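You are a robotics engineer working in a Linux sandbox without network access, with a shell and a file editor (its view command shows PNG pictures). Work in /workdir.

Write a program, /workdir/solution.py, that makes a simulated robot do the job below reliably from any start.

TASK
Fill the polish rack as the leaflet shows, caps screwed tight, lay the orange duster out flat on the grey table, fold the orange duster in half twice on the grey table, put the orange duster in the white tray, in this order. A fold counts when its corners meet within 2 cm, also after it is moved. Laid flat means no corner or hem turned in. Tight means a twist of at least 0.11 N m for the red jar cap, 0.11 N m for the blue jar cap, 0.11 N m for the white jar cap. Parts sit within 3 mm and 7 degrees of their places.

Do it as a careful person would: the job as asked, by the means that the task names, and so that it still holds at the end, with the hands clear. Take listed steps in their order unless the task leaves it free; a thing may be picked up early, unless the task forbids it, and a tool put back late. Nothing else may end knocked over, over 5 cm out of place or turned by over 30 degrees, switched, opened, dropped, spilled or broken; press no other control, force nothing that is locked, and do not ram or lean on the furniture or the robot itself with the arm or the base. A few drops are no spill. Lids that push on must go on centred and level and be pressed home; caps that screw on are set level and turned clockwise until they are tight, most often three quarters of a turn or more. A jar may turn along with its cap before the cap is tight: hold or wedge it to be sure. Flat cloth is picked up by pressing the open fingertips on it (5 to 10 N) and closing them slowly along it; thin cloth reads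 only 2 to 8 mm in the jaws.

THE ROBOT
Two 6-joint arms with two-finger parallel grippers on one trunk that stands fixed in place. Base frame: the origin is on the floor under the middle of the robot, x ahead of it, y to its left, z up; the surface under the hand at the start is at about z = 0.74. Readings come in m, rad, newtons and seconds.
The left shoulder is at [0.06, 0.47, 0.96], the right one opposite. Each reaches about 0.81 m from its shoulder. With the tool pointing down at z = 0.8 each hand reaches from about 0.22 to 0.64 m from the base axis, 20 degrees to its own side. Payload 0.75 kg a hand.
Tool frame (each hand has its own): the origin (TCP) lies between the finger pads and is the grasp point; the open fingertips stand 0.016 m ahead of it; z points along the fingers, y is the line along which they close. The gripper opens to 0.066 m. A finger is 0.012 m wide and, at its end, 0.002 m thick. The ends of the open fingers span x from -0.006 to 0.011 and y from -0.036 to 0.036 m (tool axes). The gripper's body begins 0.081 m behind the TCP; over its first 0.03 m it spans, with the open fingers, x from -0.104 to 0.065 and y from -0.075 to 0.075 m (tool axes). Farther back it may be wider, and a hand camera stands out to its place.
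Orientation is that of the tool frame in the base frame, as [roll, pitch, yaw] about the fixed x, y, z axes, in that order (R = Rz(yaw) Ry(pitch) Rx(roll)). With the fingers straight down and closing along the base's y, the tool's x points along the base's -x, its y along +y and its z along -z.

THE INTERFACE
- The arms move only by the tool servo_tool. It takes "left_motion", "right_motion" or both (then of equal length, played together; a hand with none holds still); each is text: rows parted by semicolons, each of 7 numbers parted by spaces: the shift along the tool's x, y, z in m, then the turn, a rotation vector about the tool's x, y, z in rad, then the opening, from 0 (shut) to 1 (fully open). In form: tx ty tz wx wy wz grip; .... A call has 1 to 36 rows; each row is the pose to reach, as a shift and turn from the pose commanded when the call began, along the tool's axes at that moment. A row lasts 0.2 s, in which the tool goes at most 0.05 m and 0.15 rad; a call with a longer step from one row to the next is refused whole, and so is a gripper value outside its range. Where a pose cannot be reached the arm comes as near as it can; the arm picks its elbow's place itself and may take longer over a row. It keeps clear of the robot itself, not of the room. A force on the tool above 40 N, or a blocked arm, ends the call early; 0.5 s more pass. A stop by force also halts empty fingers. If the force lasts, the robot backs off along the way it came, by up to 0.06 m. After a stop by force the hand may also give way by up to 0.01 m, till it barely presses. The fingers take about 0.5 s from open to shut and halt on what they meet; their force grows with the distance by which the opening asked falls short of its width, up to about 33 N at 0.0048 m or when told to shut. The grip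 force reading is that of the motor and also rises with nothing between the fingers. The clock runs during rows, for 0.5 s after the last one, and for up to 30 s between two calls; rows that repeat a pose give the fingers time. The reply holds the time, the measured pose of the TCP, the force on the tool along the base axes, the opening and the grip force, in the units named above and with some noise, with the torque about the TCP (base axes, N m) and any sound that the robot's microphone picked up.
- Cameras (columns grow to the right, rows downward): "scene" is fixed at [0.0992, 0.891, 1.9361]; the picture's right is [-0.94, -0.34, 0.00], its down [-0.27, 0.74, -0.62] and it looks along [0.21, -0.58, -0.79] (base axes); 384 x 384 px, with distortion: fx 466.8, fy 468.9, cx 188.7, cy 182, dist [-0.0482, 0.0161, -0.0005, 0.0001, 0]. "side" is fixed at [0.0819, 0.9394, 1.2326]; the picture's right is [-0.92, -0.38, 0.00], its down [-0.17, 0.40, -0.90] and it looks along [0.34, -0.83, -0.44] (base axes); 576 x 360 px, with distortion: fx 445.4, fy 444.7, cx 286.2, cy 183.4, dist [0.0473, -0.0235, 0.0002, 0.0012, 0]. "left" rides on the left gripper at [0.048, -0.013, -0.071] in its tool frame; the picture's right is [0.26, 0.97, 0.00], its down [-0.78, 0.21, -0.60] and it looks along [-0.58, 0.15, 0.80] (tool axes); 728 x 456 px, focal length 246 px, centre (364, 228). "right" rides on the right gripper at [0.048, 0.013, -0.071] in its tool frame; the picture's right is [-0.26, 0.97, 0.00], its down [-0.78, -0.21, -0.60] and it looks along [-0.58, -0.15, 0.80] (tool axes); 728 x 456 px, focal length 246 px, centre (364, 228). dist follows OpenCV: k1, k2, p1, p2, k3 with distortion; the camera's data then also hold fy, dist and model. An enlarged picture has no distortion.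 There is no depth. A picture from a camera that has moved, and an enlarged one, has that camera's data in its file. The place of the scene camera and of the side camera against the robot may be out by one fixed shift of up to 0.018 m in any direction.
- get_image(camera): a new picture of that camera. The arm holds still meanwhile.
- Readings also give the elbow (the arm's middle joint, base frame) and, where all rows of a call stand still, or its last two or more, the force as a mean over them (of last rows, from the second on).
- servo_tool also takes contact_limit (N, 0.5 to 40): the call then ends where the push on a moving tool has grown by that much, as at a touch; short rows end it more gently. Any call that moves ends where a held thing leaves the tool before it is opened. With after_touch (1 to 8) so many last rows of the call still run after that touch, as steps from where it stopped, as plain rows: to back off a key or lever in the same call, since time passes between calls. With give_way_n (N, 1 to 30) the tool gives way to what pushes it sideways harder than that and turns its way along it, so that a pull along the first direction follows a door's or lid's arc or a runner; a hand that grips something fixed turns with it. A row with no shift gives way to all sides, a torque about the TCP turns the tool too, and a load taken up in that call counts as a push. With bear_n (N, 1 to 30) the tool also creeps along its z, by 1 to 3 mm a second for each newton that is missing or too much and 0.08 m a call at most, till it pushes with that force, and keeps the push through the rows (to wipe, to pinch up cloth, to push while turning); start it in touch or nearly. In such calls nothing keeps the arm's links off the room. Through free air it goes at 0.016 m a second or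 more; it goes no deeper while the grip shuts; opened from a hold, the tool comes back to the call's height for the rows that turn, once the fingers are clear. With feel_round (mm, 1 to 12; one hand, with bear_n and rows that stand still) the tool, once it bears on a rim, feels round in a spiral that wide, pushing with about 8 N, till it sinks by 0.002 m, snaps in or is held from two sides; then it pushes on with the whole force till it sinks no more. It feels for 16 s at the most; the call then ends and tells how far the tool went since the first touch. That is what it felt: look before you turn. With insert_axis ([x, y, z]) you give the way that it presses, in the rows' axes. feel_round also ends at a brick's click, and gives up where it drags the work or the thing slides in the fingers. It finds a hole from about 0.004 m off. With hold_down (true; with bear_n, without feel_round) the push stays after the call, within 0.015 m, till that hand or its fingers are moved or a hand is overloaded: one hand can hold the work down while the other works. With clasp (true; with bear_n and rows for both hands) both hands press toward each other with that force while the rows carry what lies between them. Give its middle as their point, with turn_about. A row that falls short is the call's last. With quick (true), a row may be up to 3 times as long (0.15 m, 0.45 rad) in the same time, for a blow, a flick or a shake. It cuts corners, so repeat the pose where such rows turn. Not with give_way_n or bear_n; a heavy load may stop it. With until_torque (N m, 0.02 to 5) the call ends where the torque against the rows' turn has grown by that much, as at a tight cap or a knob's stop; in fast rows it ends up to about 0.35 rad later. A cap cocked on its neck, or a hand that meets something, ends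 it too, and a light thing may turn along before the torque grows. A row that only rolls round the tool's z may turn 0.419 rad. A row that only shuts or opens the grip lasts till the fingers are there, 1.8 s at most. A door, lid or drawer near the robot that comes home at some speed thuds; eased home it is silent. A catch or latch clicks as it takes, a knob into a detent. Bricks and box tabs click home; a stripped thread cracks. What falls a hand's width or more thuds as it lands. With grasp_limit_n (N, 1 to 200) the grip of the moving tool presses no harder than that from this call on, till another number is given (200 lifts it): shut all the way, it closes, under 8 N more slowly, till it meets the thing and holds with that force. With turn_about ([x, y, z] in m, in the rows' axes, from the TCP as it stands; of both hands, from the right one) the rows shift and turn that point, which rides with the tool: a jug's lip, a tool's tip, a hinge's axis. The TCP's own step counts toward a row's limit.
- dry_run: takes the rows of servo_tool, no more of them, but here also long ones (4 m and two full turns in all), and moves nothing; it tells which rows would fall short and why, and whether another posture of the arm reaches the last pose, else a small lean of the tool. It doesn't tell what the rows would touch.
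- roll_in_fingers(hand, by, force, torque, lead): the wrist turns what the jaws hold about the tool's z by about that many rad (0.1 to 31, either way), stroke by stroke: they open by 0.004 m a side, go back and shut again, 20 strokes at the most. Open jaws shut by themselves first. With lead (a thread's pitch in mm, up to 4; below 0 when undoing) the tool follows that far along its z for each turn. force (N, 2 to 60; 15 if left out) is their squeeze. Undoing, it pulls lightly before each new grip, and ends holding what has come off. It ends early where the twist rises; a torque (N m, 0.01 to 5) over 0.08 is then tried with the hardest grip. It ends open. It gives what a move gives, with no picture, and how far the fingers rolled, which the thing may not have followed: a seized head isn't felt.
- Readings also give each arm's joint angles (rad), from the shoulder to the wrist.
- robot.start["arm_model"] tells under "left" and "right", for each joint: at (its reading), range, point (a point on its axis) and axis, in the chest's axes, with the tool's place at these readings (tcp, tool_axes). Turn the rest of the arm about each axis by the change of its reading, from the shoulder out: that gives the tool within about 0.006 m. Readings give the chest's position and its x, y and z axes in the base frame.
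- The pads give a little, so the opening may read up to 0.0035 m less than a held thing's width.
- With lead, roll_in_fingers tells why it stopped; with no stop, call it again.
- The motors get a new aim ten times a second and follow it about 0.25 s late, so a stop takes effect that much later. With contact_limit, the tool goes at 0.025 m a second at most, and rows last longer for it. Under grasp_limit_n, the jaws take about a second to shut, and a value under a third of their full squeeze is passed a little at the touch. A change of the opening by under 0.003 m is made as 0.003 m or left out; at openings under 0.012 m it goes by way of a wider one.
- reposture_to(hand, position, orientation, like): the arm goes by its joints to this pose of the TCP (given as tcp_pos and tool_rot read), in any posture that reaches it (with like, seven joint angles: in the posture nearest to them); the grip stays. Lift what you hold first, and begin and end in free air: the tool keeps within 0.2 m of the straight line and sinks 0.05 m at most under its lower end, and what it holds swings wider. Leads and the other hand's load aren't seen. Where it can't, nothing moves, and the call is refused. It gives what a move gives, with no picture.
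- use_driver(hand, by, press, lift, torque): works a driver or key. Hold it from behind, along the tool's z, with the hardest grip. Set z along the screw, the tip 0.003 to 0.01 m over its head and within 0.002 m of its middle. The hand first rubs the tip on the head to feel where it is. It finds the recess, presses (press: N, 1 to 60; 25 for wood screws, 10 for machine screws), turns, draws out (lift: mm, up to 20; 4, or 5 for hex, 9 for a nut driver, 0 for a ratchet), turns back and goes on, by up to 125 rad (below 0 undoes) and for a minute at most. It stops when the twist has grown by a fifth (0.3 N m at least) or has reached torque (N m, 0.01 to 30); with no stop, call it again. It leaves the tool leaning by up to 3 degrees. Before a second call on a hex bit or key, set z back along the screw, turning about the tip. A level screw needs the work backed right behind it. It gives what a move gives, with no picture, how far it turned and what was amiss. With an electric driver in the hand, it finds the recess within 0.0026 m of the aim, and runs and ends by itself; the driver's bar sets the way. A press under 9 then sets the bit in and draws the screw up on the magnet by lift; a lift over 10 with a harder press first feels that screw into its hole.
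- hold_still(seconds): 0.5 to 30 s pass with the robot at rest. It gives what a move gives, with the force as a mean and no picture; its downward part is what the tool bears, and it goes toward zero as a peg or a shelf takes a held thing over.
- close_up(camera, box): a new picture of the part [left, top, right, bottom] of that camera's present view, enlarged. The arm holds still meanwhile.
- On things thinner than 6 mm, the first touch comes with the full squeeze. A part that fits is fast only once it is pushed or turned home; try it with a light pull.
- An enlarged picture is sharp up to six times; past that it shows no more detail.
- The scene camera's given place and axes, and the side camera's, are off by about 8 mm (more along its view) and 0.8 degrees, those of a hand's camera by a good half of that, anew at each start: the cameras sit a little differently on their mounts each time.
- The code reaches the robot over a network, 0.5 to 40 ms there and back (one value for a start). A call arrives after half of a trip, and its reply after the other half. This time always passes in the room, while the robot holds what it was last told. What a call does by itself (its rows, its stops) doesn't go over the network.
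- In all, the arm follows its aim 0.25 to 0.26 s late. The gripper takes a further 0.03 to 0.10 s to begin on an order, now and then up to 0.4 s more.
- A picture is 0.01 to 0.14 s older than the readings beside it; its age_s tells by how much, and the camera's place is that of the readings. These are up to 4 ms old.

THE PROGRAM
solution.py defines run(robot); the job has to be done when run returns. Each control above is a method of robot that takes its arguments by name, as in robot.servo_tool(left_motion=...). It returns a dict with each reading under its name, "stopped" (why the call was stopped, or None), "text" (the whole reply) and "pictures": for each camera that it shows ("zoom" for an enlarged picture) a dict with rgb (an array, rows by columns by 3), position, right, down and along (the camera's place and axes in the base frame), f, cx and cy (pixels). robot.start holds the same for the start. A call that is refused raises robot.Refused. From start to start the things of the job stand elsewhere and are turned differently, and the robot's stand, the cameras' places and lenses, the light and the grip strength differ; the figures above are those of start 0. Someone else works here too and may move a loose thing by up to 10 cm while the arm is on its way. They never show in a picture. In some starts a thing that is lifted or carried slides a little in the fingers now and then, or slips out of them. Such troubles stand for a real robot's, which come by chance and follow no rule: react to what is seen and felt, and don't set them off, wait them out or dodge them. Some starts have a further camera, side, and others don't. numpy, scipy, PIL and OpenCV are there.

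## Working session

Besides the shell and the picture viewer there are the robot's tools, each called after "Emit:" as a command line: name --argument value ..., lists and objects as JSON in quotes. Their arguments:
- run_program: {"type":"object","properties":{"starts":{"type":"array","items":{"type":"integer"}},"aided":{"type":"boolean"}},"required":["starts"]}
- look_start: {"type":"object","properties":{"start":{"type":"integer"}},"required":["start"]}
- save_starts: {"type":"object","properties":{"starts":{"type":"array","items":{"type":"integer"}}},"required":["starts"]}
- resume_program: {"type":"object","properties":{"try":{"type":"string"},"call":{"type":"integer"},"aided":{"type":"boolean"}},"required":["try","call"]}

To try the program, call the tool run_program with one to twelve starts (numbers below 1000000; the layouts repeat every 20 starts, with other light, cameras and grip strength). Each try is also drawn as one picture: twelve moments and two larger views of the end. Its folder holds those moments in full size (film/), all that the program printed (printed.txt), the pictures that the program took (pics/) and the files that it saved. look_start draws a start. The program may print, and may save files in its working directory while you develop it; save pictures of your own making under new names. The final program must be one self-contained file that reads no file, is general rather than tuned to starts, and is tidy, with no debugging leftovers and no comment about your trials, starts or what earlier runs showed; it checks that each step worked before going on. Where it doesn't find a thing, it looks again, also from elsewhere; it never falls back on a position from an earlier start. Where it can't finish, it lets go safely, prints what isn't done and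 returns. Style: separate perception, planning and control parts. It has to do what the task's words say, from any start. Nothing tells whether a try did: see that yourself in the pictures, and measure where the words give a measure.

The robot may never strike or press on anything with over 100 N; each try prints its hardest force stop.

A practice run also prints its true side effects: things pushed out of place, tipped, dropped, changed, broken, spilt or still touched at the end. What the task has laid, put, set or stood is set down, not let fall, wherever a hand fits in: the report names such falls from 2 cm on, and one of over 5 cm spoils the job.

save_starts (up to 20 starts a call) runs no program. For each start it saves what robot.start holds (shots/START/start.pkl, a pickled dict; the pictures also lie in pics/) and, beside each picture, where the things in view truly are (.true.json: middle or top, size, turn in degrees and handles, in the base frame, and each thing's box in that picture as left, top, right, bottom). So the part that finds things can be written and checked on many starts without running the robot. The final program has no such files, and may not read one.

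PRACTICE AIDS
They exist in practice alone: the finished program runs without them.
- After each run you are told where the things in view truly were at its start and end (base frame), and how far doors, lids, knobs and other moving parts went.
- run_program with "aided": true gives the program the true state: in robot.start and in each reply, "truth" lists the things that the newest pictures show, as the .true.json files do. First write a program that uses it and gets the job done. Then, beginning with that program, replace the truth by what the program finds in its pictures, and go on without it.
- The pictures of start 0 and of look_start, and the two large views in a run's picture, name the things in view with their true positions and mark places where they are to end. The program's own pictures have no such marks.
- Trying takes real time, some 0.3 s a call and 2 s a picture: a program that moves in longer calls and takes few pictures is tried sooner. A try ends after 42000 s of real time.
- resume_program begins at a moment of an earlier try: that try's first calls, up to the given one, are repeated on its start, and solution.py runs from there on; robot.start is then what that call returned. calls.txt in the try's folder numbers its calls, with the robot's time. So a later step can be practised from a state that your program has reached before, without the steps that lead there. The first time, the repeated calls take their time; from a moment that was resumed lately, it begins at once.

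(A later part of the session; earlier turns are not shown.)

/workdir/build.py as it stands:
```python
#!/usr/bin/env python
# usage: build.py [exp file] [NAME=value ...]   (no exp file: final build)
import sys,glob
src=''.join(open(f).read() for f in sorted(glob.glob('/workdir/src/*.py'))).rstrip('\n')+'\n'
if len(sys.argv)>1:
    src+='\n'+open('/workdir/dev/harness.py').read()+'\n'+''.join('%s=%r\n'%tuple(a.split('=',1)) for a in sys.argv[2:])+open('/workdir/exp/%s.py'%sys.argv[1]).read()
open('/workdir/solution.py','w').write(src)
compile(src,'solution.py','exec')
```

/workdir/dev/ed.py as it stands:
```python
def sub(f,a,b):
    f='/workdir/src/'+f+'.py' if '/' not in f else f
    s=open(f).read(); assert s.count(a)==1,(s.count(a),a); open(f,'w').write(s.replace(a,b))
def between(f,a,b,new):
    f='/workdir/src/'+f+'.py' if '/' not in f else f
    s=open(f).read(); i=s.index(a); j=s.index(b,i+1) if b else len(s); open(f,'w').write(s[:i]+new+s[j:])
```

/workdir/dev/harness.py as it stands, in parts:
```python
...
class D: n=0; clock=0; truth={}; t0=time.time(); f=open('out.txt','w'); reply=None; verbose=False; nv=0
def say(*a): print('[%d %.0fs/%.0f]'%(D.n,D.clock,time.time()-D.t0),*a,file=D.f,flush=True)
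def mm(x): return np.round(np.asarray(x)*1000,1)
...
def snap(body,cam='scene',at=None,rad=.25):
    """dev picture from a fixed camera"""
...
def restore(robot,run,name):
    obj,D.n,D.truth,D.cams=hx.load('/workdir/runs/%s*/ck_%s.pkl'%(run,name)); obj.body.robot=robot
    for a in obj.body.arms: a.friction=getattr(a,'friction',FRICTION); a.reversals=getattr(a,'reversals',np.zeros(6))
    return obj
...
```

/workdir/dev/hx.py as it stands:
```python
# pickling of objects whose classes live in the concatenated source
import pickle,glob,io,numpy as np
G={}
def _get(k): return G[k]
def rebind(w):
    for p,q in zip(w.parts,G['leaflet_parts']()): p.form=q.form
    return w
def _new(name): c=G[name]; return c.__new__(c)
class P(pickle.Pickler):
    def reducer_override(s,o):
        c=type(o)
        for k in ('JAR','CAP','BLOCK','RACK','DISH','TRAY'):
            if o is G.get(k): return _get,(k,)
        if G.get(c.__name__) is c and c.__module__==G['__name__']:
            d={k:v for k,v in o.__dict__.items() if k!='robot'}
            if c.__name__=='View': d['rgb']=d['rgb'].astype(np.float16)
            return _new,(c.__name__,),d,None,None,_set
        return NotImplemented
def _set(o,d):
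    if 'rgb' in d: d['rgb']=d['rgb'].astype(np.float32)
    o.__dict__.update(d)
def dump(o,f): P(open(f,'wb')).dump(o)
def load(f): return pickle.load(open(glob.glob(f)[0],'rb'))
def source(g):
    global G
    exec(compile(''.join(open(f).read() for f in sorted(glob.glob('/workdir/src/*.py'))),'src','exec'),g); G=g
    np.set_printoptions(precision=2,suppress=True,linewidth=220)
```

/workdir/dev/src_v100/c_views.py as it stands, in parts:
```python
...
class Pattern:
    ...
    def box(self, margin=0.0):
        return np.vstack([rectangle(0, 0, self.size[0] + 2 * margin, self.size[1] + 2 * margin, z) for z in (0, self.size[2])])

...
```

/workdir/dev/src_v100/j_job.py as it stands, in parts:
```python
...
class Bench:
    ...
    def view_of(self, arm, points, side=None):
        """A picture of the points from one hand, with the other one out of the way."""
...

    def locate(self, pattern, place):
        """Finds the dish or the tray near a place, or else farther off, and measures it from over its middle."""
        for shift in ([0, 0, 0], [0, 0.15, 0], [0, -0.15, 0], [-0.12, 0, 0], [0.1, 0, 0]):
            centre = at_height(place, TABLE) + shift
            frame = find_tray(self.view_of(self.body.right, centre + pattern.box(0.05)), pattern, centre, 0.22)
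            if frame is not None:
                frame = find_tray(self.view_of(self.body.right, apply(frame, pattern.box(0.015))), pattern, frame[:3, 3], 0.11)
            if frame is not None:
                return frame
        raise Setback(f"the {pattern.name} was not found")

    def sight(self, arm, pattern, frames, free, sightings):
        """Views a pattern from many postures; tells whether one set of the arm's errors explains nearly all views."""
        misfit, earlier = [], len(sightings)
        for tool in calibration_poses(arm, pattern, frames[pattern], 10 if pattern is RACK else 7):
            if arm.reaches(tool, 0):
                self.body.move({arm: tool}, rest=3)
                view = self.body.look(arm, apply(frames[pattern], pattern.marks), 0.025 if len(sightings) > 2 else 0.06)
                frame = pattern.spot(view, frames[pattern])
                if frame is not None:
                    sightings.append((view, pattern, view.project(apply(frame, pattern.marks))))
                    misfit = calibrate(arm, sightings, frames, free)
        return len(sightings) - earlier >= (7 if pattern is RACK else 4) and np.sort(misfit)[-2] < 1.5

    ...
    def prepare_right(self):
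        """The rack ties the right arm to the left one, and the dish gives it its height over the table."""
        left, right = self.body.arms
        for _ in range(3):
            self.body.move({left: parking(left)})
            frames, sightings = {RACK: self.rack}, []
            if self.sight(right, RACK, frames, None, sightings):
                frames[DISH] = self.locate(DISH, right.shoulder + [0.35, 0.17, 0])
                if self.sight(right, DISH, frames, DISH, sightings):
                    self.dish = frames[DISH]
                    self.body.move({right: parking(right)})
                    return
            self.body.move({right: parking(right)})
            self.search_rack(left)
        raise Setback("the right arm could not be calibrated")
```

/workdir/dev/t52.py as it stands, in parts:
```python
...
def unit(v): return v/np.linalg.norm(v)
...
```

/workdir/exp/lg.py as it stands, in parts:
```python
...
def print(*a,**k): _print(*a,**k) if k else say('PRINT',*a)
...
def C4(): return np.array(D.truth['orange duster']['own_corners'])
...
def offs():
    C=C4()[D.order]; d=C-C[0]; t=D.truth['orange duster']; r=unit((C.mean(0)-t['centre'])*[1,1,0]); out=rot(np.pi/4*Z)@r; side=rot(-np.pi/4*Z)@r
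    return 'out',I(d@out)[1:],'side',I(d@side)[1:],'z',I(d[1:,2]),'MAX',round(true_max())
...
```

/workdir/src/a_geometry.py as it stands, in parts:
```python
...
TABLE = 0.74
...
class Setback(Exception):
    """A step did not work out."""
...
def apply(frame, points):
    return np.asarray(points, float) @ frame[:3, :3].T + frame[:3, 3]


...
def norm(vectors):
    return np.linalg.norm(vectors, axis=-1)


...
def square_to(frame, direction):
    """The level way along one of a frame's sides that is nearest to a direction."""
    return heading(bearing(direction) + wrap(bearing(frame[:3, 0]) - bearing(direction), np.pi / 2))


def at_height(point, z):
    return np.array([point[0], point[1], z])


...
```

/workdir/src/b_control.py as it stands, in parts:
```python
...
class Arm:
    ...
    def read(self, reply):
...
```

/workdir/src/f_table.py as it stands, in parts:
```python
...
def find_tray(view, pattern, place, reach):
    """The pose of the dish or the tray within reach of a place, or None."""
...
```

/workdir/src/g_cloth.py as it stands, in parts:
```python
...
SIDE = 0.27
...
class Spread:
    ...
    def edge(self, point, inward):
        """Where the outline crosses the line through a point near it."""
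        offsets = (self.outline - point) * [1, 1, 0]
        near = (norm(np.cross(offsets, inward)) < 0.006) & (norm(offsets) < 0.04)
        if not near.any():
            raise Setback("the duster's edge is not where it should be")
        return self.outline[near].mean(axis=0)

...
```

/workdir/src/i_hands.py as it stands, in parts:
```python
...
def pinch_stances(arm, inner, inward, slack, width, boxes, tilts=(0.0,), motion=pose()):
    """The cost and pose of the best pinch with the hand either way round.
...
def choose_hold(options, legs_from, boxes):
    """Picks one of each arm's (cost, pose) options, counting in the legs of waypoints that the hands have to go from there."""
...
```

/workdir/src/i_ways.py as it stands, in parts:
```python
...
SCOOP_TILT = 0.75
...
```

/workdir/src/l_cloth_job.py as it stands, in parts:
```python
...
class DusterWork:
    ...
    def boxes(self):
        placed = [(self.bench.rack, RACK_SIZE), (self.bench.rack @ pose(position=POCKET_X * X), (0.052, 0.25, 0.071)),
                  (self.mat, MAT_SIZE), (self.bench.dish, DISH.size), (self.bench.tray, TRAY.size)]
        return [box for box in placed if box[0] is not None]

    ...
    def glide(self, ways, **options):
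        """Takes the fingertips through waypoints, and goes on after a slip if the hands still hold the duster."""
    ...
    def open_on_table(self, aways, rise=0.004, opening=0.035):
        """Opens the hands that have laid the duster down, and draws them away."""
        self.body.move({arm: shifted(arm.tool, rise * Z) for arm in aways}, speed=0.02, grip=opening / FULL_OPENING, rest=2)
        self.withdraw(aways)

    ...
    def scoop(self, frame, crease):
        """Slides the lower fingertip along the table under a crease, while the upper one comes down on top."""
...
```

```bash
cd /workdir && cat dev/t52.py; python dev/t52.py 111 | grep -v "skip f2" | cut -c1-170 | head -60
```

```text
"""table of cloth cycles from rec.txt"""
import sys,glob,json,numpy as np
def unit(v): return v/np.linalg.norm(v)
def I(x): return ' '.join('%3d'%round(1000*v) for v in np.ravel(x))
def offs(s):
    C=np.array(s['C']); d=C-C[0]; r=unit((C.mean(0)-s['centre'])*[1,1,0]); c=np.sqrt(.5); out=np.array([c*(r[0]-r[1]),c*(r[0]+r[1]),0]); side=np.array([out[1],-out[0],0])
    return (d@out)[1:],(d@side)[1:],np.linalg.norm((C[:,None]-C)[...,:2],axis=-1).max(),d[1:,2]
def rows(pat):
  for f in sorted(glob.glob('/workdir/runs/%s*/rec.txt'%pat)):
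    for l in open(f):
        r=json.loads(l); r['start']=f[-11:-8]; r['dir']=f[:-8]
        if 'flat' in r:
            nl,fl,fr,nr=np.array(r['flat']['C']); u=unit(fr+fl-nr-nl); v=unit(fl+nl-fr-nr); r['shear']=.27*(u@v); r['near']=np.linalg.norm(nl-nr); r['yaw']=np.arctan2(-v[0],v[1])
        if 'f1' in r:
            F=np.array(r['f1']['C']); e=unit((F[0]+F[1]-F[2]-F[3])*[1,1,0]); a=np.cross(e,[0,0,1]); L=F[1]-F[0]; R=F[2]-F[3]; r['L']=np.array([L@a,L@e,L[2]]); r['R']=np.array([R@a,R@e,R[2]])
        yield r
if __name__=='__main__':
  for r in rows(sys.argv[1]):
    s='%s %4d %s sh%s n%s %s'%(r['start'],r['flat']['n'],' '.join('%g'%p for p in r['par']),I(r['shear']),I(r['near']),r.get('pinch_f1'))
    if 'L' in r: s+=' L%s R%s'%(I(r['L']),I(r['R']))
    for k in('f2','tow'):
        if k in r: o=offs(r[k]); s+=' |%s /%s M%s'%(I(o[0]),I(o[1]),I(o[2]))
    print(s.replace('  ',' '),r['why'].replace('the ','')[:14])
540 523 0.1 0.1 0.096 0.5 sh -4 n266 [3.9, 6.7] L 10 -4  8 R -3 -7  4 | -4  6 -21 / 9  7 13 M 28 skip tow
540 809 0.2 0.3 0.106 0.5 sh -5 n272 [7.0, 4.2] L 10  4  3 R 9  3  1 | 4  8 -11 / 11 12  4 M 21 | 6 10 -10 / 1  0 -6 M 21 duster is not 
540 998 0.2 0.2 0.116 1 sh -5 n268 [7.0, 6.4] L 1  2  6 R 5  4 13 | 2  7 -13 / 2  1 -1 M 20 right hand can
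540 1152 0.2 0.3 0.096 0.5 sh 8 n271 [6.4, 7.0] L 5 12  6 R 11 14 16 | 13 16  0 / 4 -5 -16 M 24 right hand can
540 1240 0.1 0.3 0.096 1 sh -4 n263 [8.1, 4.2] L 13  1 15 R 12  1  2 | 1  5 -15 / 15 22 16 M 23 right hand can
540 1420 0.3 0.3 0.116 1 sh 3 n267 [4.8, 4.5] L -5 12  5 R -9  8  5 | 11 13 -4 / -5 -6 -16 M 20 right hand can
540 1578 0.1 0.2 0.096 0.5 sh 6 n260 [4.2, 6.7] L 10  6  8 R 11  8  0 | 6  7 -8 / 11 12  2 M 18 right hand can
540 1669 0.2 0.2 0.106 1 sh 2 n269 [5.0, 5.9] L -8 15  5 R 2 16  6 first fold is 
540 1841 0.3 0.2 0.116 1 sh -5 n268 [7.6, 6.7] L 3  4  5 R 8  2  7 | 4  8 -9 / 3  4 -4 M 19 right hand can
543 474 0.3 0.2 0.096 1 sh 4 n262 [3.5, 4.1] L 2  9  7 R 11  8  2 | 8 10 -5 / 2  4 -5 M 17 | 10 14  1 / 1 -7 -24 M 26 done
543 710 0.3 0.2 0.106 0.5 sh 3 n261 [7.8, 7.0] L -5 18  5 R 15 14  0 | 19 21  7 / -4  3 -13 M 21 | 19 21 12 / -5 -3 -21 M 25 done
543 917 0.1 0.3 0.096 0.5 sh -1 n270 [7.6, 5.1] L-13 15  9 R 15 18 16 | 12  9 -7 / -8 -5 -7 M 19 | 12 11  3 / -5 -8 -29 M 30 done
543 1233 0.3 0.1 0.106 0.5 sh 2 n265 [4.6, 4.6] L-10 18 10 R 17 20  0 first fold is 
543 1347 0.3 0.1 0.106 1 sh -4 n270 [4.3, 5.1] L-18 23  1 R 10 18  7 first fold is 
543 1647 0.1 0.2 0.096 0.5 sh -1 n271 [7.8, 4.1] L 14  3  1 R 15  2  2 | 2  9 -10 / 14  9 -1 M 21 | 4 11 -7 / 5 -9 -20 M 27 done
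543 1819 0.1 0.3 0.106 0.5 sh -8 n261 [4.6, 4.3] L 14  4  2 R 14  4  2 | 3  8 -16 / 16  9 -3 M 27 | 3 10 -13 / 4 -12 -21 M 30 done
545 515 0.2 0.1 0.116 1 sh -6 n268 [4.0, 4.2] L 15  4  1 R 8 -1  5 | 4 11 -11 / 16 12  9 M 23 | 5 14 -10 / 6  0  0 M 24 done
545 936 0.2 0.1 0.106 0.5 sh 1 n269 [3.4, 4.0] L 7  6  6 R 10  7  3 | 6 10 -5 / 7 16 11 M 18 | 8 13 -3 / 2  0  0 M 16 duster is not 
548 453 0.2 0.1 0.096 1 sh -9 n266 [3.9, 4.2] L 11  0  4 R 6 -3  8 | 0 20 -14 / 11 14 14 M 34 skip staging
548 539 0.1 0.3 0.106 1 sh 1 n265 [4.2, 4.7] L-14 14 12 R 6  9 14 | 16 14  3 /-13  2  0 M 21 | 17 17  4 /-26 -8 -10 M 30 duster is not 
548 909 0.1 0.2 0.096 0.5 sh 3 n268 [3.9, 4.4] L 6  9  5 R 12  7  0 | 8  9 -4 / 4  7  0 M 15 right hand can
548 1035 0.1 0.1 0.116 0.5 sh 0 n269 [3.4, 4.2] L 9  8  5 R 19  4 -4 | 6 10 -3 / 9  6 -9 M 20 right hand can
548 1178 0.3 0.2 0.106 1 sh 0 n268 [4.2, 6.0] L -6 19  1 R 7 16 14 | 17 16  7 / -6  1 -4 M 18 right hand can
548 1256 0.1 0.3 0.106 0.5 sh 4 n271 [4.2, 4.4] L-15 16 15 R 15 17  4 | 18 16 11 /-13 -4 -19 M 22 right hand can
548 1481 0.2 0.1 0.116 0.5 sh 3 n268 [7.5, 4.4] L 2 11  6 R 15 11  0 | 12 13  1 / 2  3 -2 M 13 right hand can
548 1574 0.2 0.2 0.096 0.5 sh -3 n265 [3.9, 3.9] L 7  4  2 R 9  4  3 | 4  8 -8 / 7  9  3 M 17 right hand can
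548 1807 0.1 0.2 0.106 0.5 sh -3 n269 [4.2, 3.9] L 19  0  2 R 6  1  7 | -1  6 -15 / 20 14 13 M 21 right hand can
550 586 0.2 0.3 0.116 1 sh -3 n271 [6.8, 4.0] L 8  1  2 R 5  5  2 | 1  4 -11 / 8 14 14 M 18 tray was not f
550 782 0.2 0.3 0.096 1 sh 2 n266 [5.0, 3.8] L 11  5  8 R 4  6  9 | 6  4 -12 / 12 17 18 M 21 | 7  7 -13 / 4  4  7 M 20 done
550 1136 0.3 0.3 0.106 0.5 sh 1 n258 [4.0, 5.6] L-11 19  0 R 7 22  3 | 20 13  0 /-10  3  7 M 27 tray was not f
550 1438 0.2 0.1 0.106 1 sh -9 n262 [3.6, 7.6] L -4  3  5 R 5 -4  8 | 0  4 -20 / -3 -6 -17 M 26 tray was not f
550 1599 0.3 0.3 0.116 0.5 sh 1 n260 [4.6, 4.2] L 14  9  0 R 10  5  0 | 9  9 -9 / 14 15  8 M 19 tray was not f
552 453 0.1 0.1 0.116 0.5 sh -3 n272 [6.2, 4.2] L 12 -5  1 R -9 -11 12 | -6  0 -28 / 12 12 14 M 32 skip tow
552 1015 0.1 0.2 0.096 0.5 sh 3 n268 [6.7, 9.0] L 7  3  4 R 13  3  3 | 3 15 -3 / 7  3 -4 M 19 | 4 17 -3 / 4 -2 -7 M 21 done
552 1213 0.3 0.2 0.106 0.5 sh -3 n272 [3.9, 4.5] L 0 34  2 R 7 22 14 first fold is 
552 1332 0.2 0.2 0.106 1 sh 2 n268 [5.6, 8.1] L-14 18 -3 R 10 15  2 | 18 16  3 /-15  1  3 M 24 | 21 19  6 /-24 -14 -14 M 32 duster is not 
552 1576 0.1 0.1 0.096 1 sh -1 n265 [3.4, 4.2] L 6  3  5 R 5  3  5 | 3  8 -12 / 6  6  8 M 20 right hand can
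552 1699 0.1 0.2 0.106 0.5 sh 2 n267 [4.2, 4.5] L-15 17  4 R 9 12 15 | 17 20  9 /-13 -7 -15 M 22 right hand can
554 518 0.2 0.3 0.116 0.5 sh 1 n267 [5.3, 5.7] L -7  1 25 R 8  8  9 | 7 10 -3 / 1  3  0 M 14 | 11 15 -1 /-19 -20 -19 M 25 done
554 756 0.1 0.1 0.116 1 sh 6 n267 [4.0, 4.4] L -2 12  8 R 10  7 12 | 11 15  1 / -3 -3 -11 M 16 tray was not f
554 932 0.1 0.3 0.096 0.5 sh -2 n268 [4.2, 4.0] L 21  0  3 R 10 -6  3 | -1  4 -19 / 21 22 12 M 25 tray was not f
554 1108 0.1 0.2 0.116 1 sh-10 n257 [3.2, 6.5] L 0  2 16 R 4  3  5 | 5  5 -12 / 2  7  5 M 17 | -5 10 -7 /-15 -76 -70 M 76 folded duster 
554 1356 0.1 0.3 0.116 1 sh 4 n264 [4.2, 4.4] L-13 18  3 R 10 15  3 | 18  4  3 /-13 13  6 M 30 skip tow
554 1531 0.2 0.3 0.116 0.5 sh 3 n269 [4.0, 4.0] L-15 16 -1 R 7 18  5 | 18 16 13 /-15  6  4 M 23 | 18 17  8 /-23 -2  0 M 29 done
554 1738 0.1 0.2 0.096 0.5 sh 1 n263 [4.2, 4.2] L 10  5  4 R 7  4  5 | 4  7 -8 / 11 13  9 M 16 tray was not f
554 1954 0.2 0.2 0.116 1 sh 2 n267 [6.8, 4.6] L 10  1  3 R 5  0  5 | 0 13 -3 / 9  7 10 M 16 tray was not f
556 435 0.2 0.3 0.096 0.5 sh -7 n264 [7.0, 4.2] L 9  7  4 R 11  3  6 | 7 14 -1 / 10  7 -1 M 17 | 7 15 -1 / 2 -3 -12 M 19 done
556 711 0.3 0.1 0.116 0.5 sh -4 n263 [3.5, 4.5] L 2  5  5 R 15  3  3 | 5  8 -12 / 3  5 -11 M 26 tray was not f
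556 905 0.2 0.3 0.096 1 sh -4 n270 [4.2, 4.5] L 0 14  1 R 15 17  0 | 13 11 -16 / 1 -1 -33 M 45 skip staging
556 1544 0.3 0.1 0.106 0.5 sh 1 n262 [4.5, 4.5] L -4 14 11 R 11 10 11 | 14 17  6 / -3  3 -7 M 17 right hand can
556 1694 0.1 0.2 0.096 0.5 sh 1 n269 [3.8, 6.7] L 13 -1  2 R 7  0  4 | 0 11 -10 / 14 20 13 M 23 right hand can
557 561 0.2 0.3 0.116 0.5 sh -4 n267 [5.3, 6.7] L 7  3  3 R 7  3  4 | 3  7 -11 / 9  8  5 M 18 | 4 11 -10 / 4 -2  1 M 21 done
557 746 0.2 0.1 0.096 1 sh -2 n265 [3.8, 5.5] L 5  5  3 R 5  2  6 | 4  9 -9 / 5  3  1 M 18 | 6 12 -8 / 2 -7 -7 M 20 done
557 986 0.1 0.2 0.106 0.5 sh -8 n259 [3.6, 4.1] L 18  4 10 R 8  1  4 | 3  4 -16 / 18 22 19 M 25 | 6 10 -13 / 3  3  3 M 23 done
557 1345 0.2 0.2 0.106 1 sh -2 n266 [4.8, 7.9] L -9 12  5 R 6 10  5 | 12 13  3 / -9  1 -3 M 15 tray was not f
557 1504 0.2 0.3 0.096 0.5 sh -1 n268 [7.2, 6.2] L 17  3  8 R 6  2  6 | 4  4 -14 / 17 21 19 M 23 tray was not f
557 1675 0.3 0.3 0.116 1 sh -7 n266 [3.4, 4.6] L 4  3  6 R 7  1  6 | 4  6 -10 / 5  4  0 M 16 | 4  9 -10 / 2 -4 -3 M 19 done
557 1855 0.1 0.1 0.116 0.5 sh 1 n266 [4.3, 4.8] L 17  2  2 R 11  3  9 | 0  3 -14 / 18 18 11 M 19 | 5  9 -6 / 9  6 -7 M 20 done
```

```bash
cd /workdir && cat > /tmp/e.py <<'E'
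exec(open('dev/ed.py').read())
between('src/j_job.py','    def locate(self, pattern, place):','    def sight(','''    def locate(self, pattern, place, reach=0.19):
        """Finds the dish or the tray within reach of a place, and measures it from over its middle."""
        for side, shift in itertools.product((None, Y), ([0, 0, 0], [0, 0.1, 0], [0, -0.1, 0], [-0.1, 0, 0])):
            centre = at_height(place, TABLE) + shift
            frame = find_tray(self.view_of(self.body.right, centre + pattern.box(0.05), side), pattern, centre, 0.2)
            if frame is not None and norm((frame[:3, 3] - place)[:2]) < reach:
                frame = find_tray(self.view_of(self.body.right, apply(frame, pattern.box(0.015)), side), pattern, frame[:3, 3], 0.11)
                if frame is not None:
                    return frame
        raise Setback(f"the {pattern.name} was not found")

''')
sub('src/j_job.py','right.shoulder + [0.35, 0.17, 0])','right.shoulder + [0.35, 0.17, 0], 0.35)')
E
python /tmp/e.py; cat > exp/n0.py <<'E'
def main(robot): say('nothing')
E
./build.py n0; cat dev/im.py; ls runs/11[01]*/v/*.ins | wc -l
```

```text
"""montage of inspection views, rectified: python dev/im.py glob [cols]"""
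import sys,glob,os; sys.path.insert(0,'/workdir/dev')
import hx; hx.source(globals())
def rect(v,c,cell=.00025,hu=.035,hz=(-.025,.03)):
    n=unit(at_height(v.eye-c,0)); u=np.cross(Z,n); U,Zs=np.meshgrid(np.arange(-hu,hu,cell),np.arange(hz[1],hz[0],-cell)); return v.colours(c+U[...,None]*u+Zs[...,None]*Z),u
if __name__=='__main__':
    ims=[]
    for f in sorted(glob.glob('/workdir/runs/'+sys.argv[1])):
        V,C,c,t,stage=hx.load(f)
        for p,v in V:
            im,u=rect(v,c); im=np.ascontiguousarray((255*(np.clip(im,0,255)/255)**.7).astype(np.uint8)[...,::-1]); cv2.putText(im,'%s %d %s'%(f[-9:-5],p,np.round((C-C[0])@u*1000).astype(int)[1:]),(3,12),0,.4,(255,255,255)); ims.append(im)
    k=int(sys.argv[2]) if len(sys.argv)>2 else 6
    while len(ims)%k: ims.append(ims[0]*0)
    cv2.imwrite('/workdir/view/m.png',np.vstack([np.hstack(ims[i:i+k]) for i in range(0,len(ims),k)]))
53
```

Emit:
run_program --starts '[0]' --aided true

```text
start 0: the program ran to its end; ended at 0 s after 0 calls; force stops 0; side effects: none; picture: runs/112_start0/film.png
truly, at the start (base frame, m): coarse compound jar middle [0.435, 0.398, 0.773], turned -90.0 degrees; fine compound jar middle [0.435, 0.336, 0.773], turned -90.0 degrees; finish compound jar middle [0.435, 0.46, 0.773], turned -90.0 degrees; rough sanding block middle [0.4, 0.243, 0.774], turned -90.0 degrees; smooth sanding block middle [0.4, 0.289, 0.774], turned -90.0 degrees; red jar cap middle [0.365, 0.336, 0.753], turned 90.0 degrees; blue jar cap middle [0.318, 0.485, 0.752], turned -142.0 degrees; white jar cap middle [0.365, 0.398, 0.753], turned 90.0 degrees; orange duster middle [0.37, -0.2, 0.764], its own corners [[0.382, -0.18, 0.747], [0.447, -0.255, 0.75], [0.416, -0.161, 0.789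], [0.269, -0.097, 0.782]], 31% lying open; grey table top [0.598, 0.045, 0.74], turned -90.0 degrees; linen tray top [0.657, -0.304, 0.744], turned -96.0 degrees; hard rubber board middle [0.46, 0.355, 0.743], turned -90.0 degrees; blue dish middle [0.398, -0.204, 0.755], turned -86.0 degrees; beech polish rack middle [0.53, 0.355, 0.759], turned -90.0 degrees
truly, at the end (base frame, m): coarse compound jar middle [0.435, 0.398, 0.773], turned -90.0 degrees; fine compound jar middle [0.435, 0.336, 0.773], turned -90.0 degrees; finish compound jar middle [0.435, 0.46, 0.773], turned -90.0 degrees; rough sanding block middle [0.4, 0.243, 0.774], turned -90.0 degrees; smooth sanding block middle [0.4, 0.289, 0.774], turned -90.0 degrees; red jar cap middle [0.365, 0.336, 0.753], turned 90.0 degrees; blue jar cap middle [0.318, 0.485, 0.752], turned -142.0 degrees; white jar cap middle [0.365, 0.398, 0.753], turned 90.0 degrees; orange duster middle [0.37, -0.2, 0.764], its own corners [[0.382, -0.18, 0.747], [0.447, -0.255, 0.75], [0.416, -0.161, 0.789], [0.269, -0.097, 0.782]], 31% lying open; grey table top [0.598, 0.045, 0.74], turned -90.0 degrees; linen tray top [0.657, -0.304, 0.744], turned -96.0 degrees; hard rubber board middle [0.46, 0.355, 0.743], turned -90.0 degrees; blue dish middle [0.398, -0.204, 0.755], turned -86.0 degrees; beech polish rack middle [0.53, 0.355, 0.759], turned -90.0 degrees
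```

```bash
cd /workdir && cat exp/j1.py; grep -l "jog" runs/10*/out.txt runs/9*/out.txt 2>/dev/null | while read f; do echo $f; grep -E "jog|MAX" $f | cut -c1-170 | tail -8; done; python dev/im.py '111_start557/v/*.ins' 8; python - <<'E'
import cv2; im=cv2.imread('/workdir/view/m.png'); print(im.shape); cv2.imwrite('/workdir/view/m.png',cv2.resize(im[:880],None,fx=.8,fy=.8,interpolation=cv2.INTER_AREA))
E
```

```text
exec(open('/workdir/exp/lg.py').read())
def peek(w,tag):
    snap(w.body,'scene',C4().mean(0),.13); say(tag,offs(),float(mm(w.right.opening)))
def jog(w,stack,da,db):
    arm,tray=w.right,w.bench.tray; t=w.trail; o=np.cross(Z,t)
    T=heading(bearing(t)+wrap(bearing(tray[:3,0])-bearing(t),np.pi/2)); O=np.cross(Z,T)
    c1=np.median([stack.edge(stack.centre-.067*t+k*o,t)@t for k in (-.02,0,.02,.04)]); c2=np.median([stack.edge(stack.centre-.067*o+k*t,o)@o for k in (-.02,0,.02,.04)])
    start=(c1+.09)*t+(c2+.09)*o+(TABLE+.015)*Z
    end=at_height(tray[:3,3]+(.1035-da+.09)*T+(.1035-db+.09)*O,TABLE+.015); turn=wrap(bearing(T)-bearing(t)); yaw=bearing(t+o); yaw+=np.pi*(abs(wrap(yaw-arm.bearing_to(end)))>np.pi/2)
    say('jog',I(end-start),round(dg(turn)),'ext',I((stack.outline@t).max()-c1),I((stack.outline@o).max()-c2))
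    way=[(start+s*(end-start),yaw+min(1,2*s)*turn,UPRIGHT) for s in np.linspace(0,1,5)]
    goals=cheapest({arm:stances(arm,*way[0],[],1)})[0]
    w.hover(goals,.05,.03); w.body.move({arm:shifted(goals[arm],.013*Z)},speed=.08,rest=1); w.body.move(goals,speed=.03,rest=1,pressing=True)
    w.body.follow({arm:[stances(arm,*p,[],1)[0][1] for p in way[1:]]},speed=.04,pressing=True,rest=1); say('miss',I(tip_of(arm.tool)-end)); peek(w,'pressed')
    w.body.move({arm:shifted(arm.tool,.08*Z)},speed=.06)
    before=w.bench.tray; w.bench.tray=w.bench.locate(TRAY,tray[:3,3]); say('tray moved',I((w.bench.tray-before)[:2,3]))
    return w.survey(along_outline(rectangle(*tray[:2,3],.2,.2,TABLE),.04)[0],TABLE+.016)
def main(robot):
    w=restore(robot,'094_start432','f2'); D.stage='f2'; D.order=getattr(w,'order',None) or np.argsort(C4()[:,2])
    w.trail=X; stack=w.survey_stack(C4().mean(0)-[.06,.06,0])
    p=DusterWork.pinch; ch=DusterWork.check_hold; op=DusterWork.open_on_table
    DusterWork.pinch=lambda w,*a:(peek(w,'before'),p(w,*a),peek(w,'pinched'))
    DusterWork.open_on_table=lambda w,*a:(peek(w,'laid'),op(w,*a),peek(w,'opened'))
    try: w.put_away(stack)
    except Setback as e: say(e)
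    w.order=D.order; checkpoint('in',w)
    stack=w.survey(along_outline(rectangle(*w.bench.tray[:2,3],.2,.2,TABLE),.04)[0],TABLE+.016)
    for d in (.13,.122,.114):
        w.trail=stack.axis(w.trail); stack=jog(w,stack,d,d)
runs/101_start432/out.txt
[259 588s/1074] pressed ('out', [9, 16, 3], 'side', [-6, -2, -15], 'z', [0, 25, 26], 'MAX', 18) 29.9
[268 601s/1091] survey ('tow', 'a0.263', [140, 124, 136, 135, 191, 186], 'out', [10, 17, 5], 'side', [-6, 0, -13], 'z', [0, 23, 27], 'MAX', 18)
[268 601s/1091] jog [-13, 17, 0] 0 ext 138 143
[273 606s/1107] pressed ('out', [9, 16, 5], 'side', [-7, -1, -14], 'z', [0, 25, 29], 'MAX', 17) 29.9
[282 620s/1124] survey ('tow', 'a0.263', [136, 122, 135, 137, 188, 186], 'out', [10, 16, 7], 'side', [-6, 0, -13], 'z', [0, 25, 27], 'MAX', 16)
[282 620s/1124] jog [-21, 22, 0] 1 ext 139 142
[287 628s/1147] pressed ('out', [10, 15, 5], 'side', [-7, 0, -12], 'z', [0, 25, 28], 'MAX', 16) 29.9
[296 642s/1164] survey ('tow', 'a0.262', [136, 123, 133, 137, 187, 186], 'out', [9, 15, 7], 'side', [-6, 0, -12], 'z', [0, 25, 28], 'MAX', 15)
(1320, 2240, 3)
```

View /workdir/view/m.png

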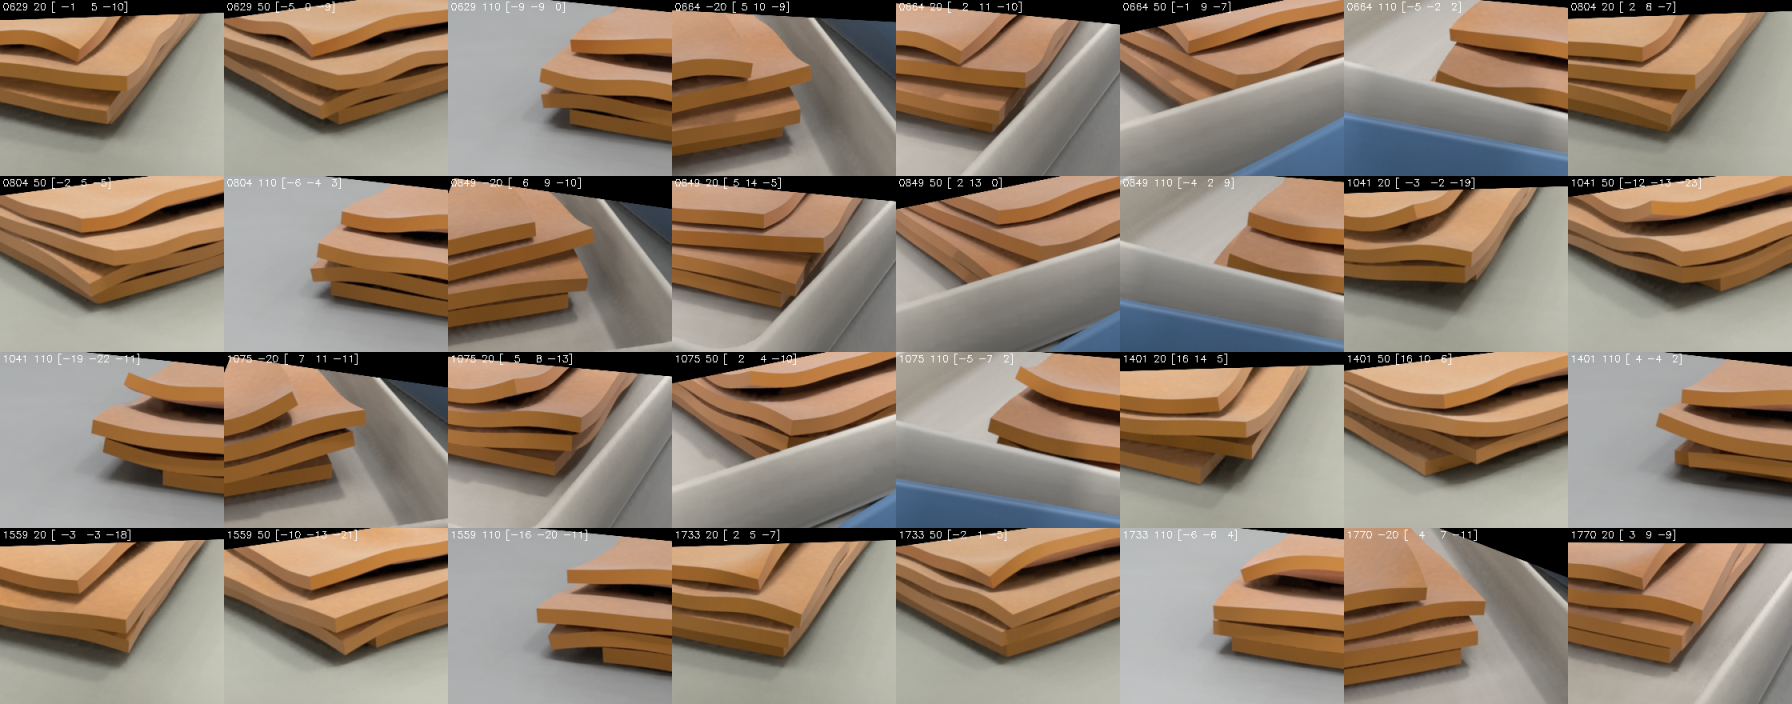

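```bash
cd /workdir; for r in 095 096 097 098 099 100 101; do grep -hE "before|pinched|laid|opened" runs/${r}_*/out.txt 2>/dev/null | sed -E "s/[(),']//g; s/^\[[0-9]+ [0-9s\/]+\]//" | cut -c1-90 | head -4; done
```

```text
 before tighten [1.7 0.05 1.7 0.07 1.37 0.02 1.7 0.06 1.7 -0.01 1.37 -0.06 STOP] array[ 0.
 before out [9 12 -3] side [-1 2 -4] z [5 12 19] MAX 16 66.0
 pinched out [9 12 -2] side [-1 2 -9] z [5 12 20] MAX 18 6.5
 laid out [10 16 2] side [-6 -8 -21] z [0 17 21] MAX 21 6.5
 opened out [10 17 3] side [-5 -8 -21] z [0 16 21] MAX 21 35.4
```

```bash
cd /workdir && sed -n '/^class Body/,$p' src/b_control.py
```

```text
class Body:
    """Both arms: turns poses into the robot's calls and keeps the readings up to date."""

    def __init__(self, robot):
        self.robot = robot
        self.left, self.right = self.arms = [Arm(side, robot.start) for side in ("left", "right")]

    def call(self, control, **arguments):
        try:
            reply = getattr(self.robot, control)(**arguments)
        except self.robot.Refused as refusal:
            raise Setback(f"{control} was refused: {refusal}") from refusal
        if "left_tcp_pos" in reply:
            for arm in self.arms:
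                arm.read(reply)
        return reply

    def servo(self, rows, **options):
        """Plays rows of seven numbers, given for each arm; steps that are too long are halved."""
        tables = np.array([[[0, 0, 0, 0, 0, 0, arm.grip], *table] for arm, table in rows.items()])
        while True:
            steps = np.diff(tables, axis=1)
            long = np.flatnonzero(np.any((norm(steps[..., :3]) > 0.049) | (norm(steps[..., 3:6]) > 0.147), axis=0))
            if not len(long):
                break
            tables = np.insert(tables, long + 1, tables[:, long] + steps[:, long] / 2, axis=1)
        motions = {arm.side + "_motion": "; ".join(" ".join(f"{value:.5f}" for value in row) for row in table[1:])
                   for arm, table in zip(rows, tables)}
        aims = [arm.inverse(arm.forward(arm.joints + arm.lag) @ nudge(table[-1])) for arm, table in zip(rows, tables)]
        reply = self.call("servo_tool", **motions, **options)
        for arm, table, aim in zip(rows, tables, aims):
            arm.grip = table[-1, 6]
            arm.lag = np.zeros(6) if reply["stopped"] or arm.joints[4] < 0.1 else wrap(aim - arm.joints)
        return reply

    def play(self, routes, grip=None, rest=0, pressing=False, **options):
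        """Follows joint routes; returns why the robot stopped early, if it did."""
        while len(next(iter(routes.values()))):
            count = min(arm.rows_for_one_call(route) for arm, route in routes.items())
            rows, moves = {}, {}
            for arm, route in routes.items():
                leads = arm.lead(route[:count])
                origin = inv(arm.forward(arm.joints + arm.lag))
                steps = [origin @ arm.forward(joints) for joints in route[:count] + leads]
                steps += steps[-1:] * (rest if count == len(route) else 0)
                rows[arm] = [[*step[:3, 3], *rotvec(step[:3, :3]), arm.grip if grip is None else grip] for step in steps]
                moves[arm] = arm.joints, arm.lag, route[count - 1], leads[-1]
            stopped = self.servo(rows, **options)["stopped"]
            if stopped:
                return stopped
            for arm in [] if pressing else routes:
                arm.note_arrival(*moves[arm])
            routes = {arm: route[count:] for arm, route in routes.items()}
        return None

    def trace(self, routes, speed=0.19, turn_rate=0.6, **options):
        """Follows joint routes of uneven steps at an even pace, all arms in step."""
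        times = np.r_[0, np.cumsum(np.max([arm.durations(route, speed, turn_rate) for arm, route in routes.items()], axis=0) + 0.01)]
        moments = np.linspace(0, times[-1], int(times[-1] / ROW_SECONDS) + 2)[1:]
        return self.play({arm: interp1d(times, [arm.joints, *route], axis=0)(moments) for arm, route in routes.items()}, **options)

    def follow(self, paths, speed=0.19, turn_rate=0.6, **options):
        """Takes each arm through its list of poses, all arms in step."""
        count = 1
        for arm, frames in paths.items():
            if not all(arm.reaches(frame, -0.02, np.pi) for frame in frames):
                raise Setback(f"the {arm.side} hand cannot reach {np.round(frames[-1][:3, 3], 3)}")
            seconds = 6 * arm.durations(arm.route(frames, 6 * len(frames)), speed, turn_rate).max()
            count = max(count, int(np.ceil(seconds / ROW_SECONDS)))
        return self.play({arm: arm.route(frames, count * len(frames)) for arm, frames in paths.items()}, **options)

    def move(self, goals, **options):
        return self.follow({arm: [frame] for arm, frame in goals.items()}, **options)

    def line_up(self, arm, point, target, way, within=0.0008):
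        """Brings a point of the tool onto the line that runs along the way through the target."""
        for _ in range(4):
            miss = target - apply(arm.tool, point)
            across = miss - miss @ way * way
            if norm(across) < within:
                return
            self.move({arm: arm.aimed(point, target - miss + across, way)}, rest=1)

    def creep(self, arm, point, target, way, gaps):
        """Takes a point of the tool along the way to a target, pausing at the gaps; returns how far it fell short."""
        for gap in gaps:
            if (target - apply(arm.tool, point)) @ way > gap + 0.001:
                self.move({arm: arm.aimed(point, target - gap * way, way)}, speed=0.03, rest=1)
            if (target - apply(arm.tool, point)) @ way > gap + 0.007:
                break
        return (target - apply(arm.tool, point)) @ way

    def stir_down(self, arm, point, target):
        """Lowers a point of the tool to a target in small circles, so that it does not stick on a chamfer."""
        start, goal = arm.joints, arm.solve(arm.aimed(point, target, -Z))
        route = []
        for k, share in enumerate(np.linspace(0, 1, MOST_ROWS - 1)[1:]):
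            frame = arm.true_tool(start + share * (goal - start), arm.errors)
            offset = 0.0018 * heading(0.4 * np.pi * k) * (share < 1)
            route.append(arm.solve(arm.swung(frame, point, apply(frame, point) + offset)))
        self.play({arm: np.array(route)}, rest=1, pressing=True)
        return (apply(arm.tool, point) - target)[2]

    def warm_up(self, arm):
        """Moves to and fro a little, from which the arm learns its joints' friction."""
        for shift in [[0.006, 0.008, 0.012], [-0.006, -0.008, -0.012]] * 3:
            self.move({arm: shifted(arm.tool, shift)}, speed=0.03, rest=1)

    def feel_in(self, arm):
        """Presses straight down and feels round until the held thing sinks into the hole under it."""
        axis = [float(value) for value in -arm.reported[2, :3]]
        self.servo({arm: [[0, 0, 0, 0, 0, 0, arm.grip]] * 3}, bear_n=6, feel_round=3, insert_axis=axis)
        arm.lag = np.zeros(6)

    def roll(self, arm, angle, lead=0.0, pace=0.14, **options):
        """Rolls the tool clockwise, advancing by `lead` for each radian; returns whether the robot stopped it."""
        angles = np.linspace(0, angle, int(abs(angle) / pace) + 2)[1:]
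        return bool(self.servo({arm: [[0, 0, lead * turn, 0, 0, turn, arm.grip] for turn in angles]}, **options)["stopped"])

    def set_grip(self, arms, opening, rows=2, **options):
        """Moves only the fingers, to an opening in metres."""
        grip = float(np.clip(opening / FULL_OPENING, 0, 1))
        return self.servo({arm: [[0, 0, 0, 0, 0, 0, grip]] * rows for arm in arms}, **options)

    def look(self, arm, points=None, margin=0.02):
        """A picture from the hand's camera, enlarged round the points if any are given."""
        if points is None:
            picture = self.call("get_image", camera=arm.side)["pictures"][arm.side]
        else:
            box = zoom_box(arm.tool @ arm.true_mount(arm.errors), points, margin)
            picture = self.call("close_up", camera=arm.side, box=box)["pictures"]["zoom"]
        return View(picture, arm)
```

```bash
cd /workdir && cat exp/z1.py; head -3 runs/110_start432/calls.txt; cat > exp/k1.py <<'E'
exec(open('/workdir/exp/lg.py').read())
def peek(w,tag):
    snap(w.body,'scene',C4().mean(0),.13); say(tag,offs(),float(mm(w.right.opening)))
def tow(w,stack):
    arm, legs_from = w.right, functools.partial(tow_legs, w.bench.tray, w.trail)
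    crease = at_height(stack.edge(stack.centre - SIDE / 4 * w.trail, w.trail), TABLE)
    options = pinch_stances(arm, crease + 0.013 * w.trail + 0.019 * Z, w.trail, 0, 0, w.boxes(), (SCOOP_TILT, 0.65, 0.55))
    peek(w,'before'); w.scoop(choose_hold({arm: options}, legs_from, w.boxes())[arm], crease); peek(w,'scooped')
    way=legs_from({arm: arm.tool})[0][arm]
    for k in range(0,len(way),2):
        w.glide({arm:way[k:k+2]},speed=.06,rest=1); peek(w,'way%d'%k)
    tip,yaw,lean=way[-1]; back=unit(lean)
    for h,y in ((.03,.01),(.05,.025),(.07,.045)):
        w.glide({arm:[(tip+h*Z+y*back,yaw,lean)]},speed=.06,rest=1); peek(w,'up%g'%h)
        w.glide({arm:[(tip+.5*h*Z+.3*y*back,yaw,lean),(tip,yaw,lean)]},speed=.06,rest=1); peek(w,'down')
    w.trail = square_to(w.bench.tray, Y)
    w.open_on_table({arm: -w.trail}, 0.01, 0.04); peek(w,'open')
def main(robot):
    w=restore(robot,'101_start432','staged229'); D.stage='tow'; D.order=w.order
    tow(w,w.sp)
E
./build.py k1
```

```text
exec(open('/workdir/exp/lg.py').read())
def main(robot):
    w=restore(robot,'101_start432','staged229'); D.order=w.order; D.stage='tow'; stack=w.sp; say(offs())
    inspect_dev(w,stack,TABLE,[(p,.35) for p in(-40,-20,20,45,70,110)])
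    w.tow(stack); stack=w.survey_stack(w.bench.tray[:3,3],TABLE+.004)
    inspect_dev(w,stack,TABLE+.004,[(p,.5) for p in(-40,-20,20,45,70,110)])
1 2.8 s servo_tool
2 5.3 s servo_tool
3 5.3 s get_image
```

Emit:
resume_program --try "101_start432" --call 229 --aided true

```text
start 432: the program ran to its end; ended at 575 s after 30 calls; force stops 0; side effects: none; picture: runs/113_start432/film.png
truly, at the start (base frame, m): coarse compound jar middle [0.435, 0.298, 0.773], turned -90.0 degrees; fine compound jar middle [0.435, 0.236, 0.773], turned -90.0 degrees; finish compound jar middle [0.308, 0.334, 0.77], turned 165.0 degrees; rough sanding block middle [0.4, 0.143, 0.774], turned -90.0 degrees; smooth sanding block middle [0.317, 0.408, 0.768], turned -57.0 degrees; red jar cap middle [0.365, 0.236, 0.753], turned 90.0 degrees; blue jar cap middle [0.379, 0.411, 0.751], turned -79.0 degrees; white jar cap middle [0.365, 0.298, 0.753], turned 90.0 degrees; orange duster middle [0.384, -0.404, 0.764], its own corners [[0.398, -0.385, 0.747], [0.457, -0.465, 0.75], [0.434, -0.369, 0.789], [0.293, -0.292, 0.782]], 31% lying open; grey table top [0.598, -0.055, 0.74], turned -90.0 degrees; linen tray top [0.657, -0.419, 0.744], turned -97.0 degrees; hard rubber board middle [0.46, 0.255, 0.743], turned -90.0 degrees; beech polish rack middle [0.53, 0.255, 0.759], turned -90.0 degrees
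truly, at the end (base frame, m): coarse compound jar middle [0.435, 0.298, 0.773], turned -90.0 degrees; fine compound jar middle [0.435, 0.236, 0.773], turned -90.0 degrees; finish compound jar middle [0.308, 0.334, 0.77], turned 165.0 degrees; rough sanding block middle [0.4, 0.143, 0.774], turned -90.0 degrees; smooth sanding block middle [0.317, 0.408, 0.768], turned -57.0 degrees; red jar cap middle [0.365, 0.236, 0.753], turned 90.0 degrees; blue jar cap middle [0.379, 0.411, 0.751], turned -79.0 degrees; white jar cap middle [0.365, 0.298, 0.753], turned 90.0 degrees; orange duster middle [0.644, -0.406, 0.757], its own corners [[0.601, -0.324, 0.747], [0.589, -0.335, 0.751], [0.584, -0.333, 0.76], [0.601, -0.335, 0.767]], 27% lying open; grey table top [0.598, -0.055, 0.74], turned -90.0 degrees; linen tray top [0.65, -0.398, 0.744], turned -95.0 degrees; white tray middle [0.65, -0.398, 0.752], turned -95.0 degrees; blue dish middle [0.411, -0.412, 0.755], turned -91.0 degrees
```

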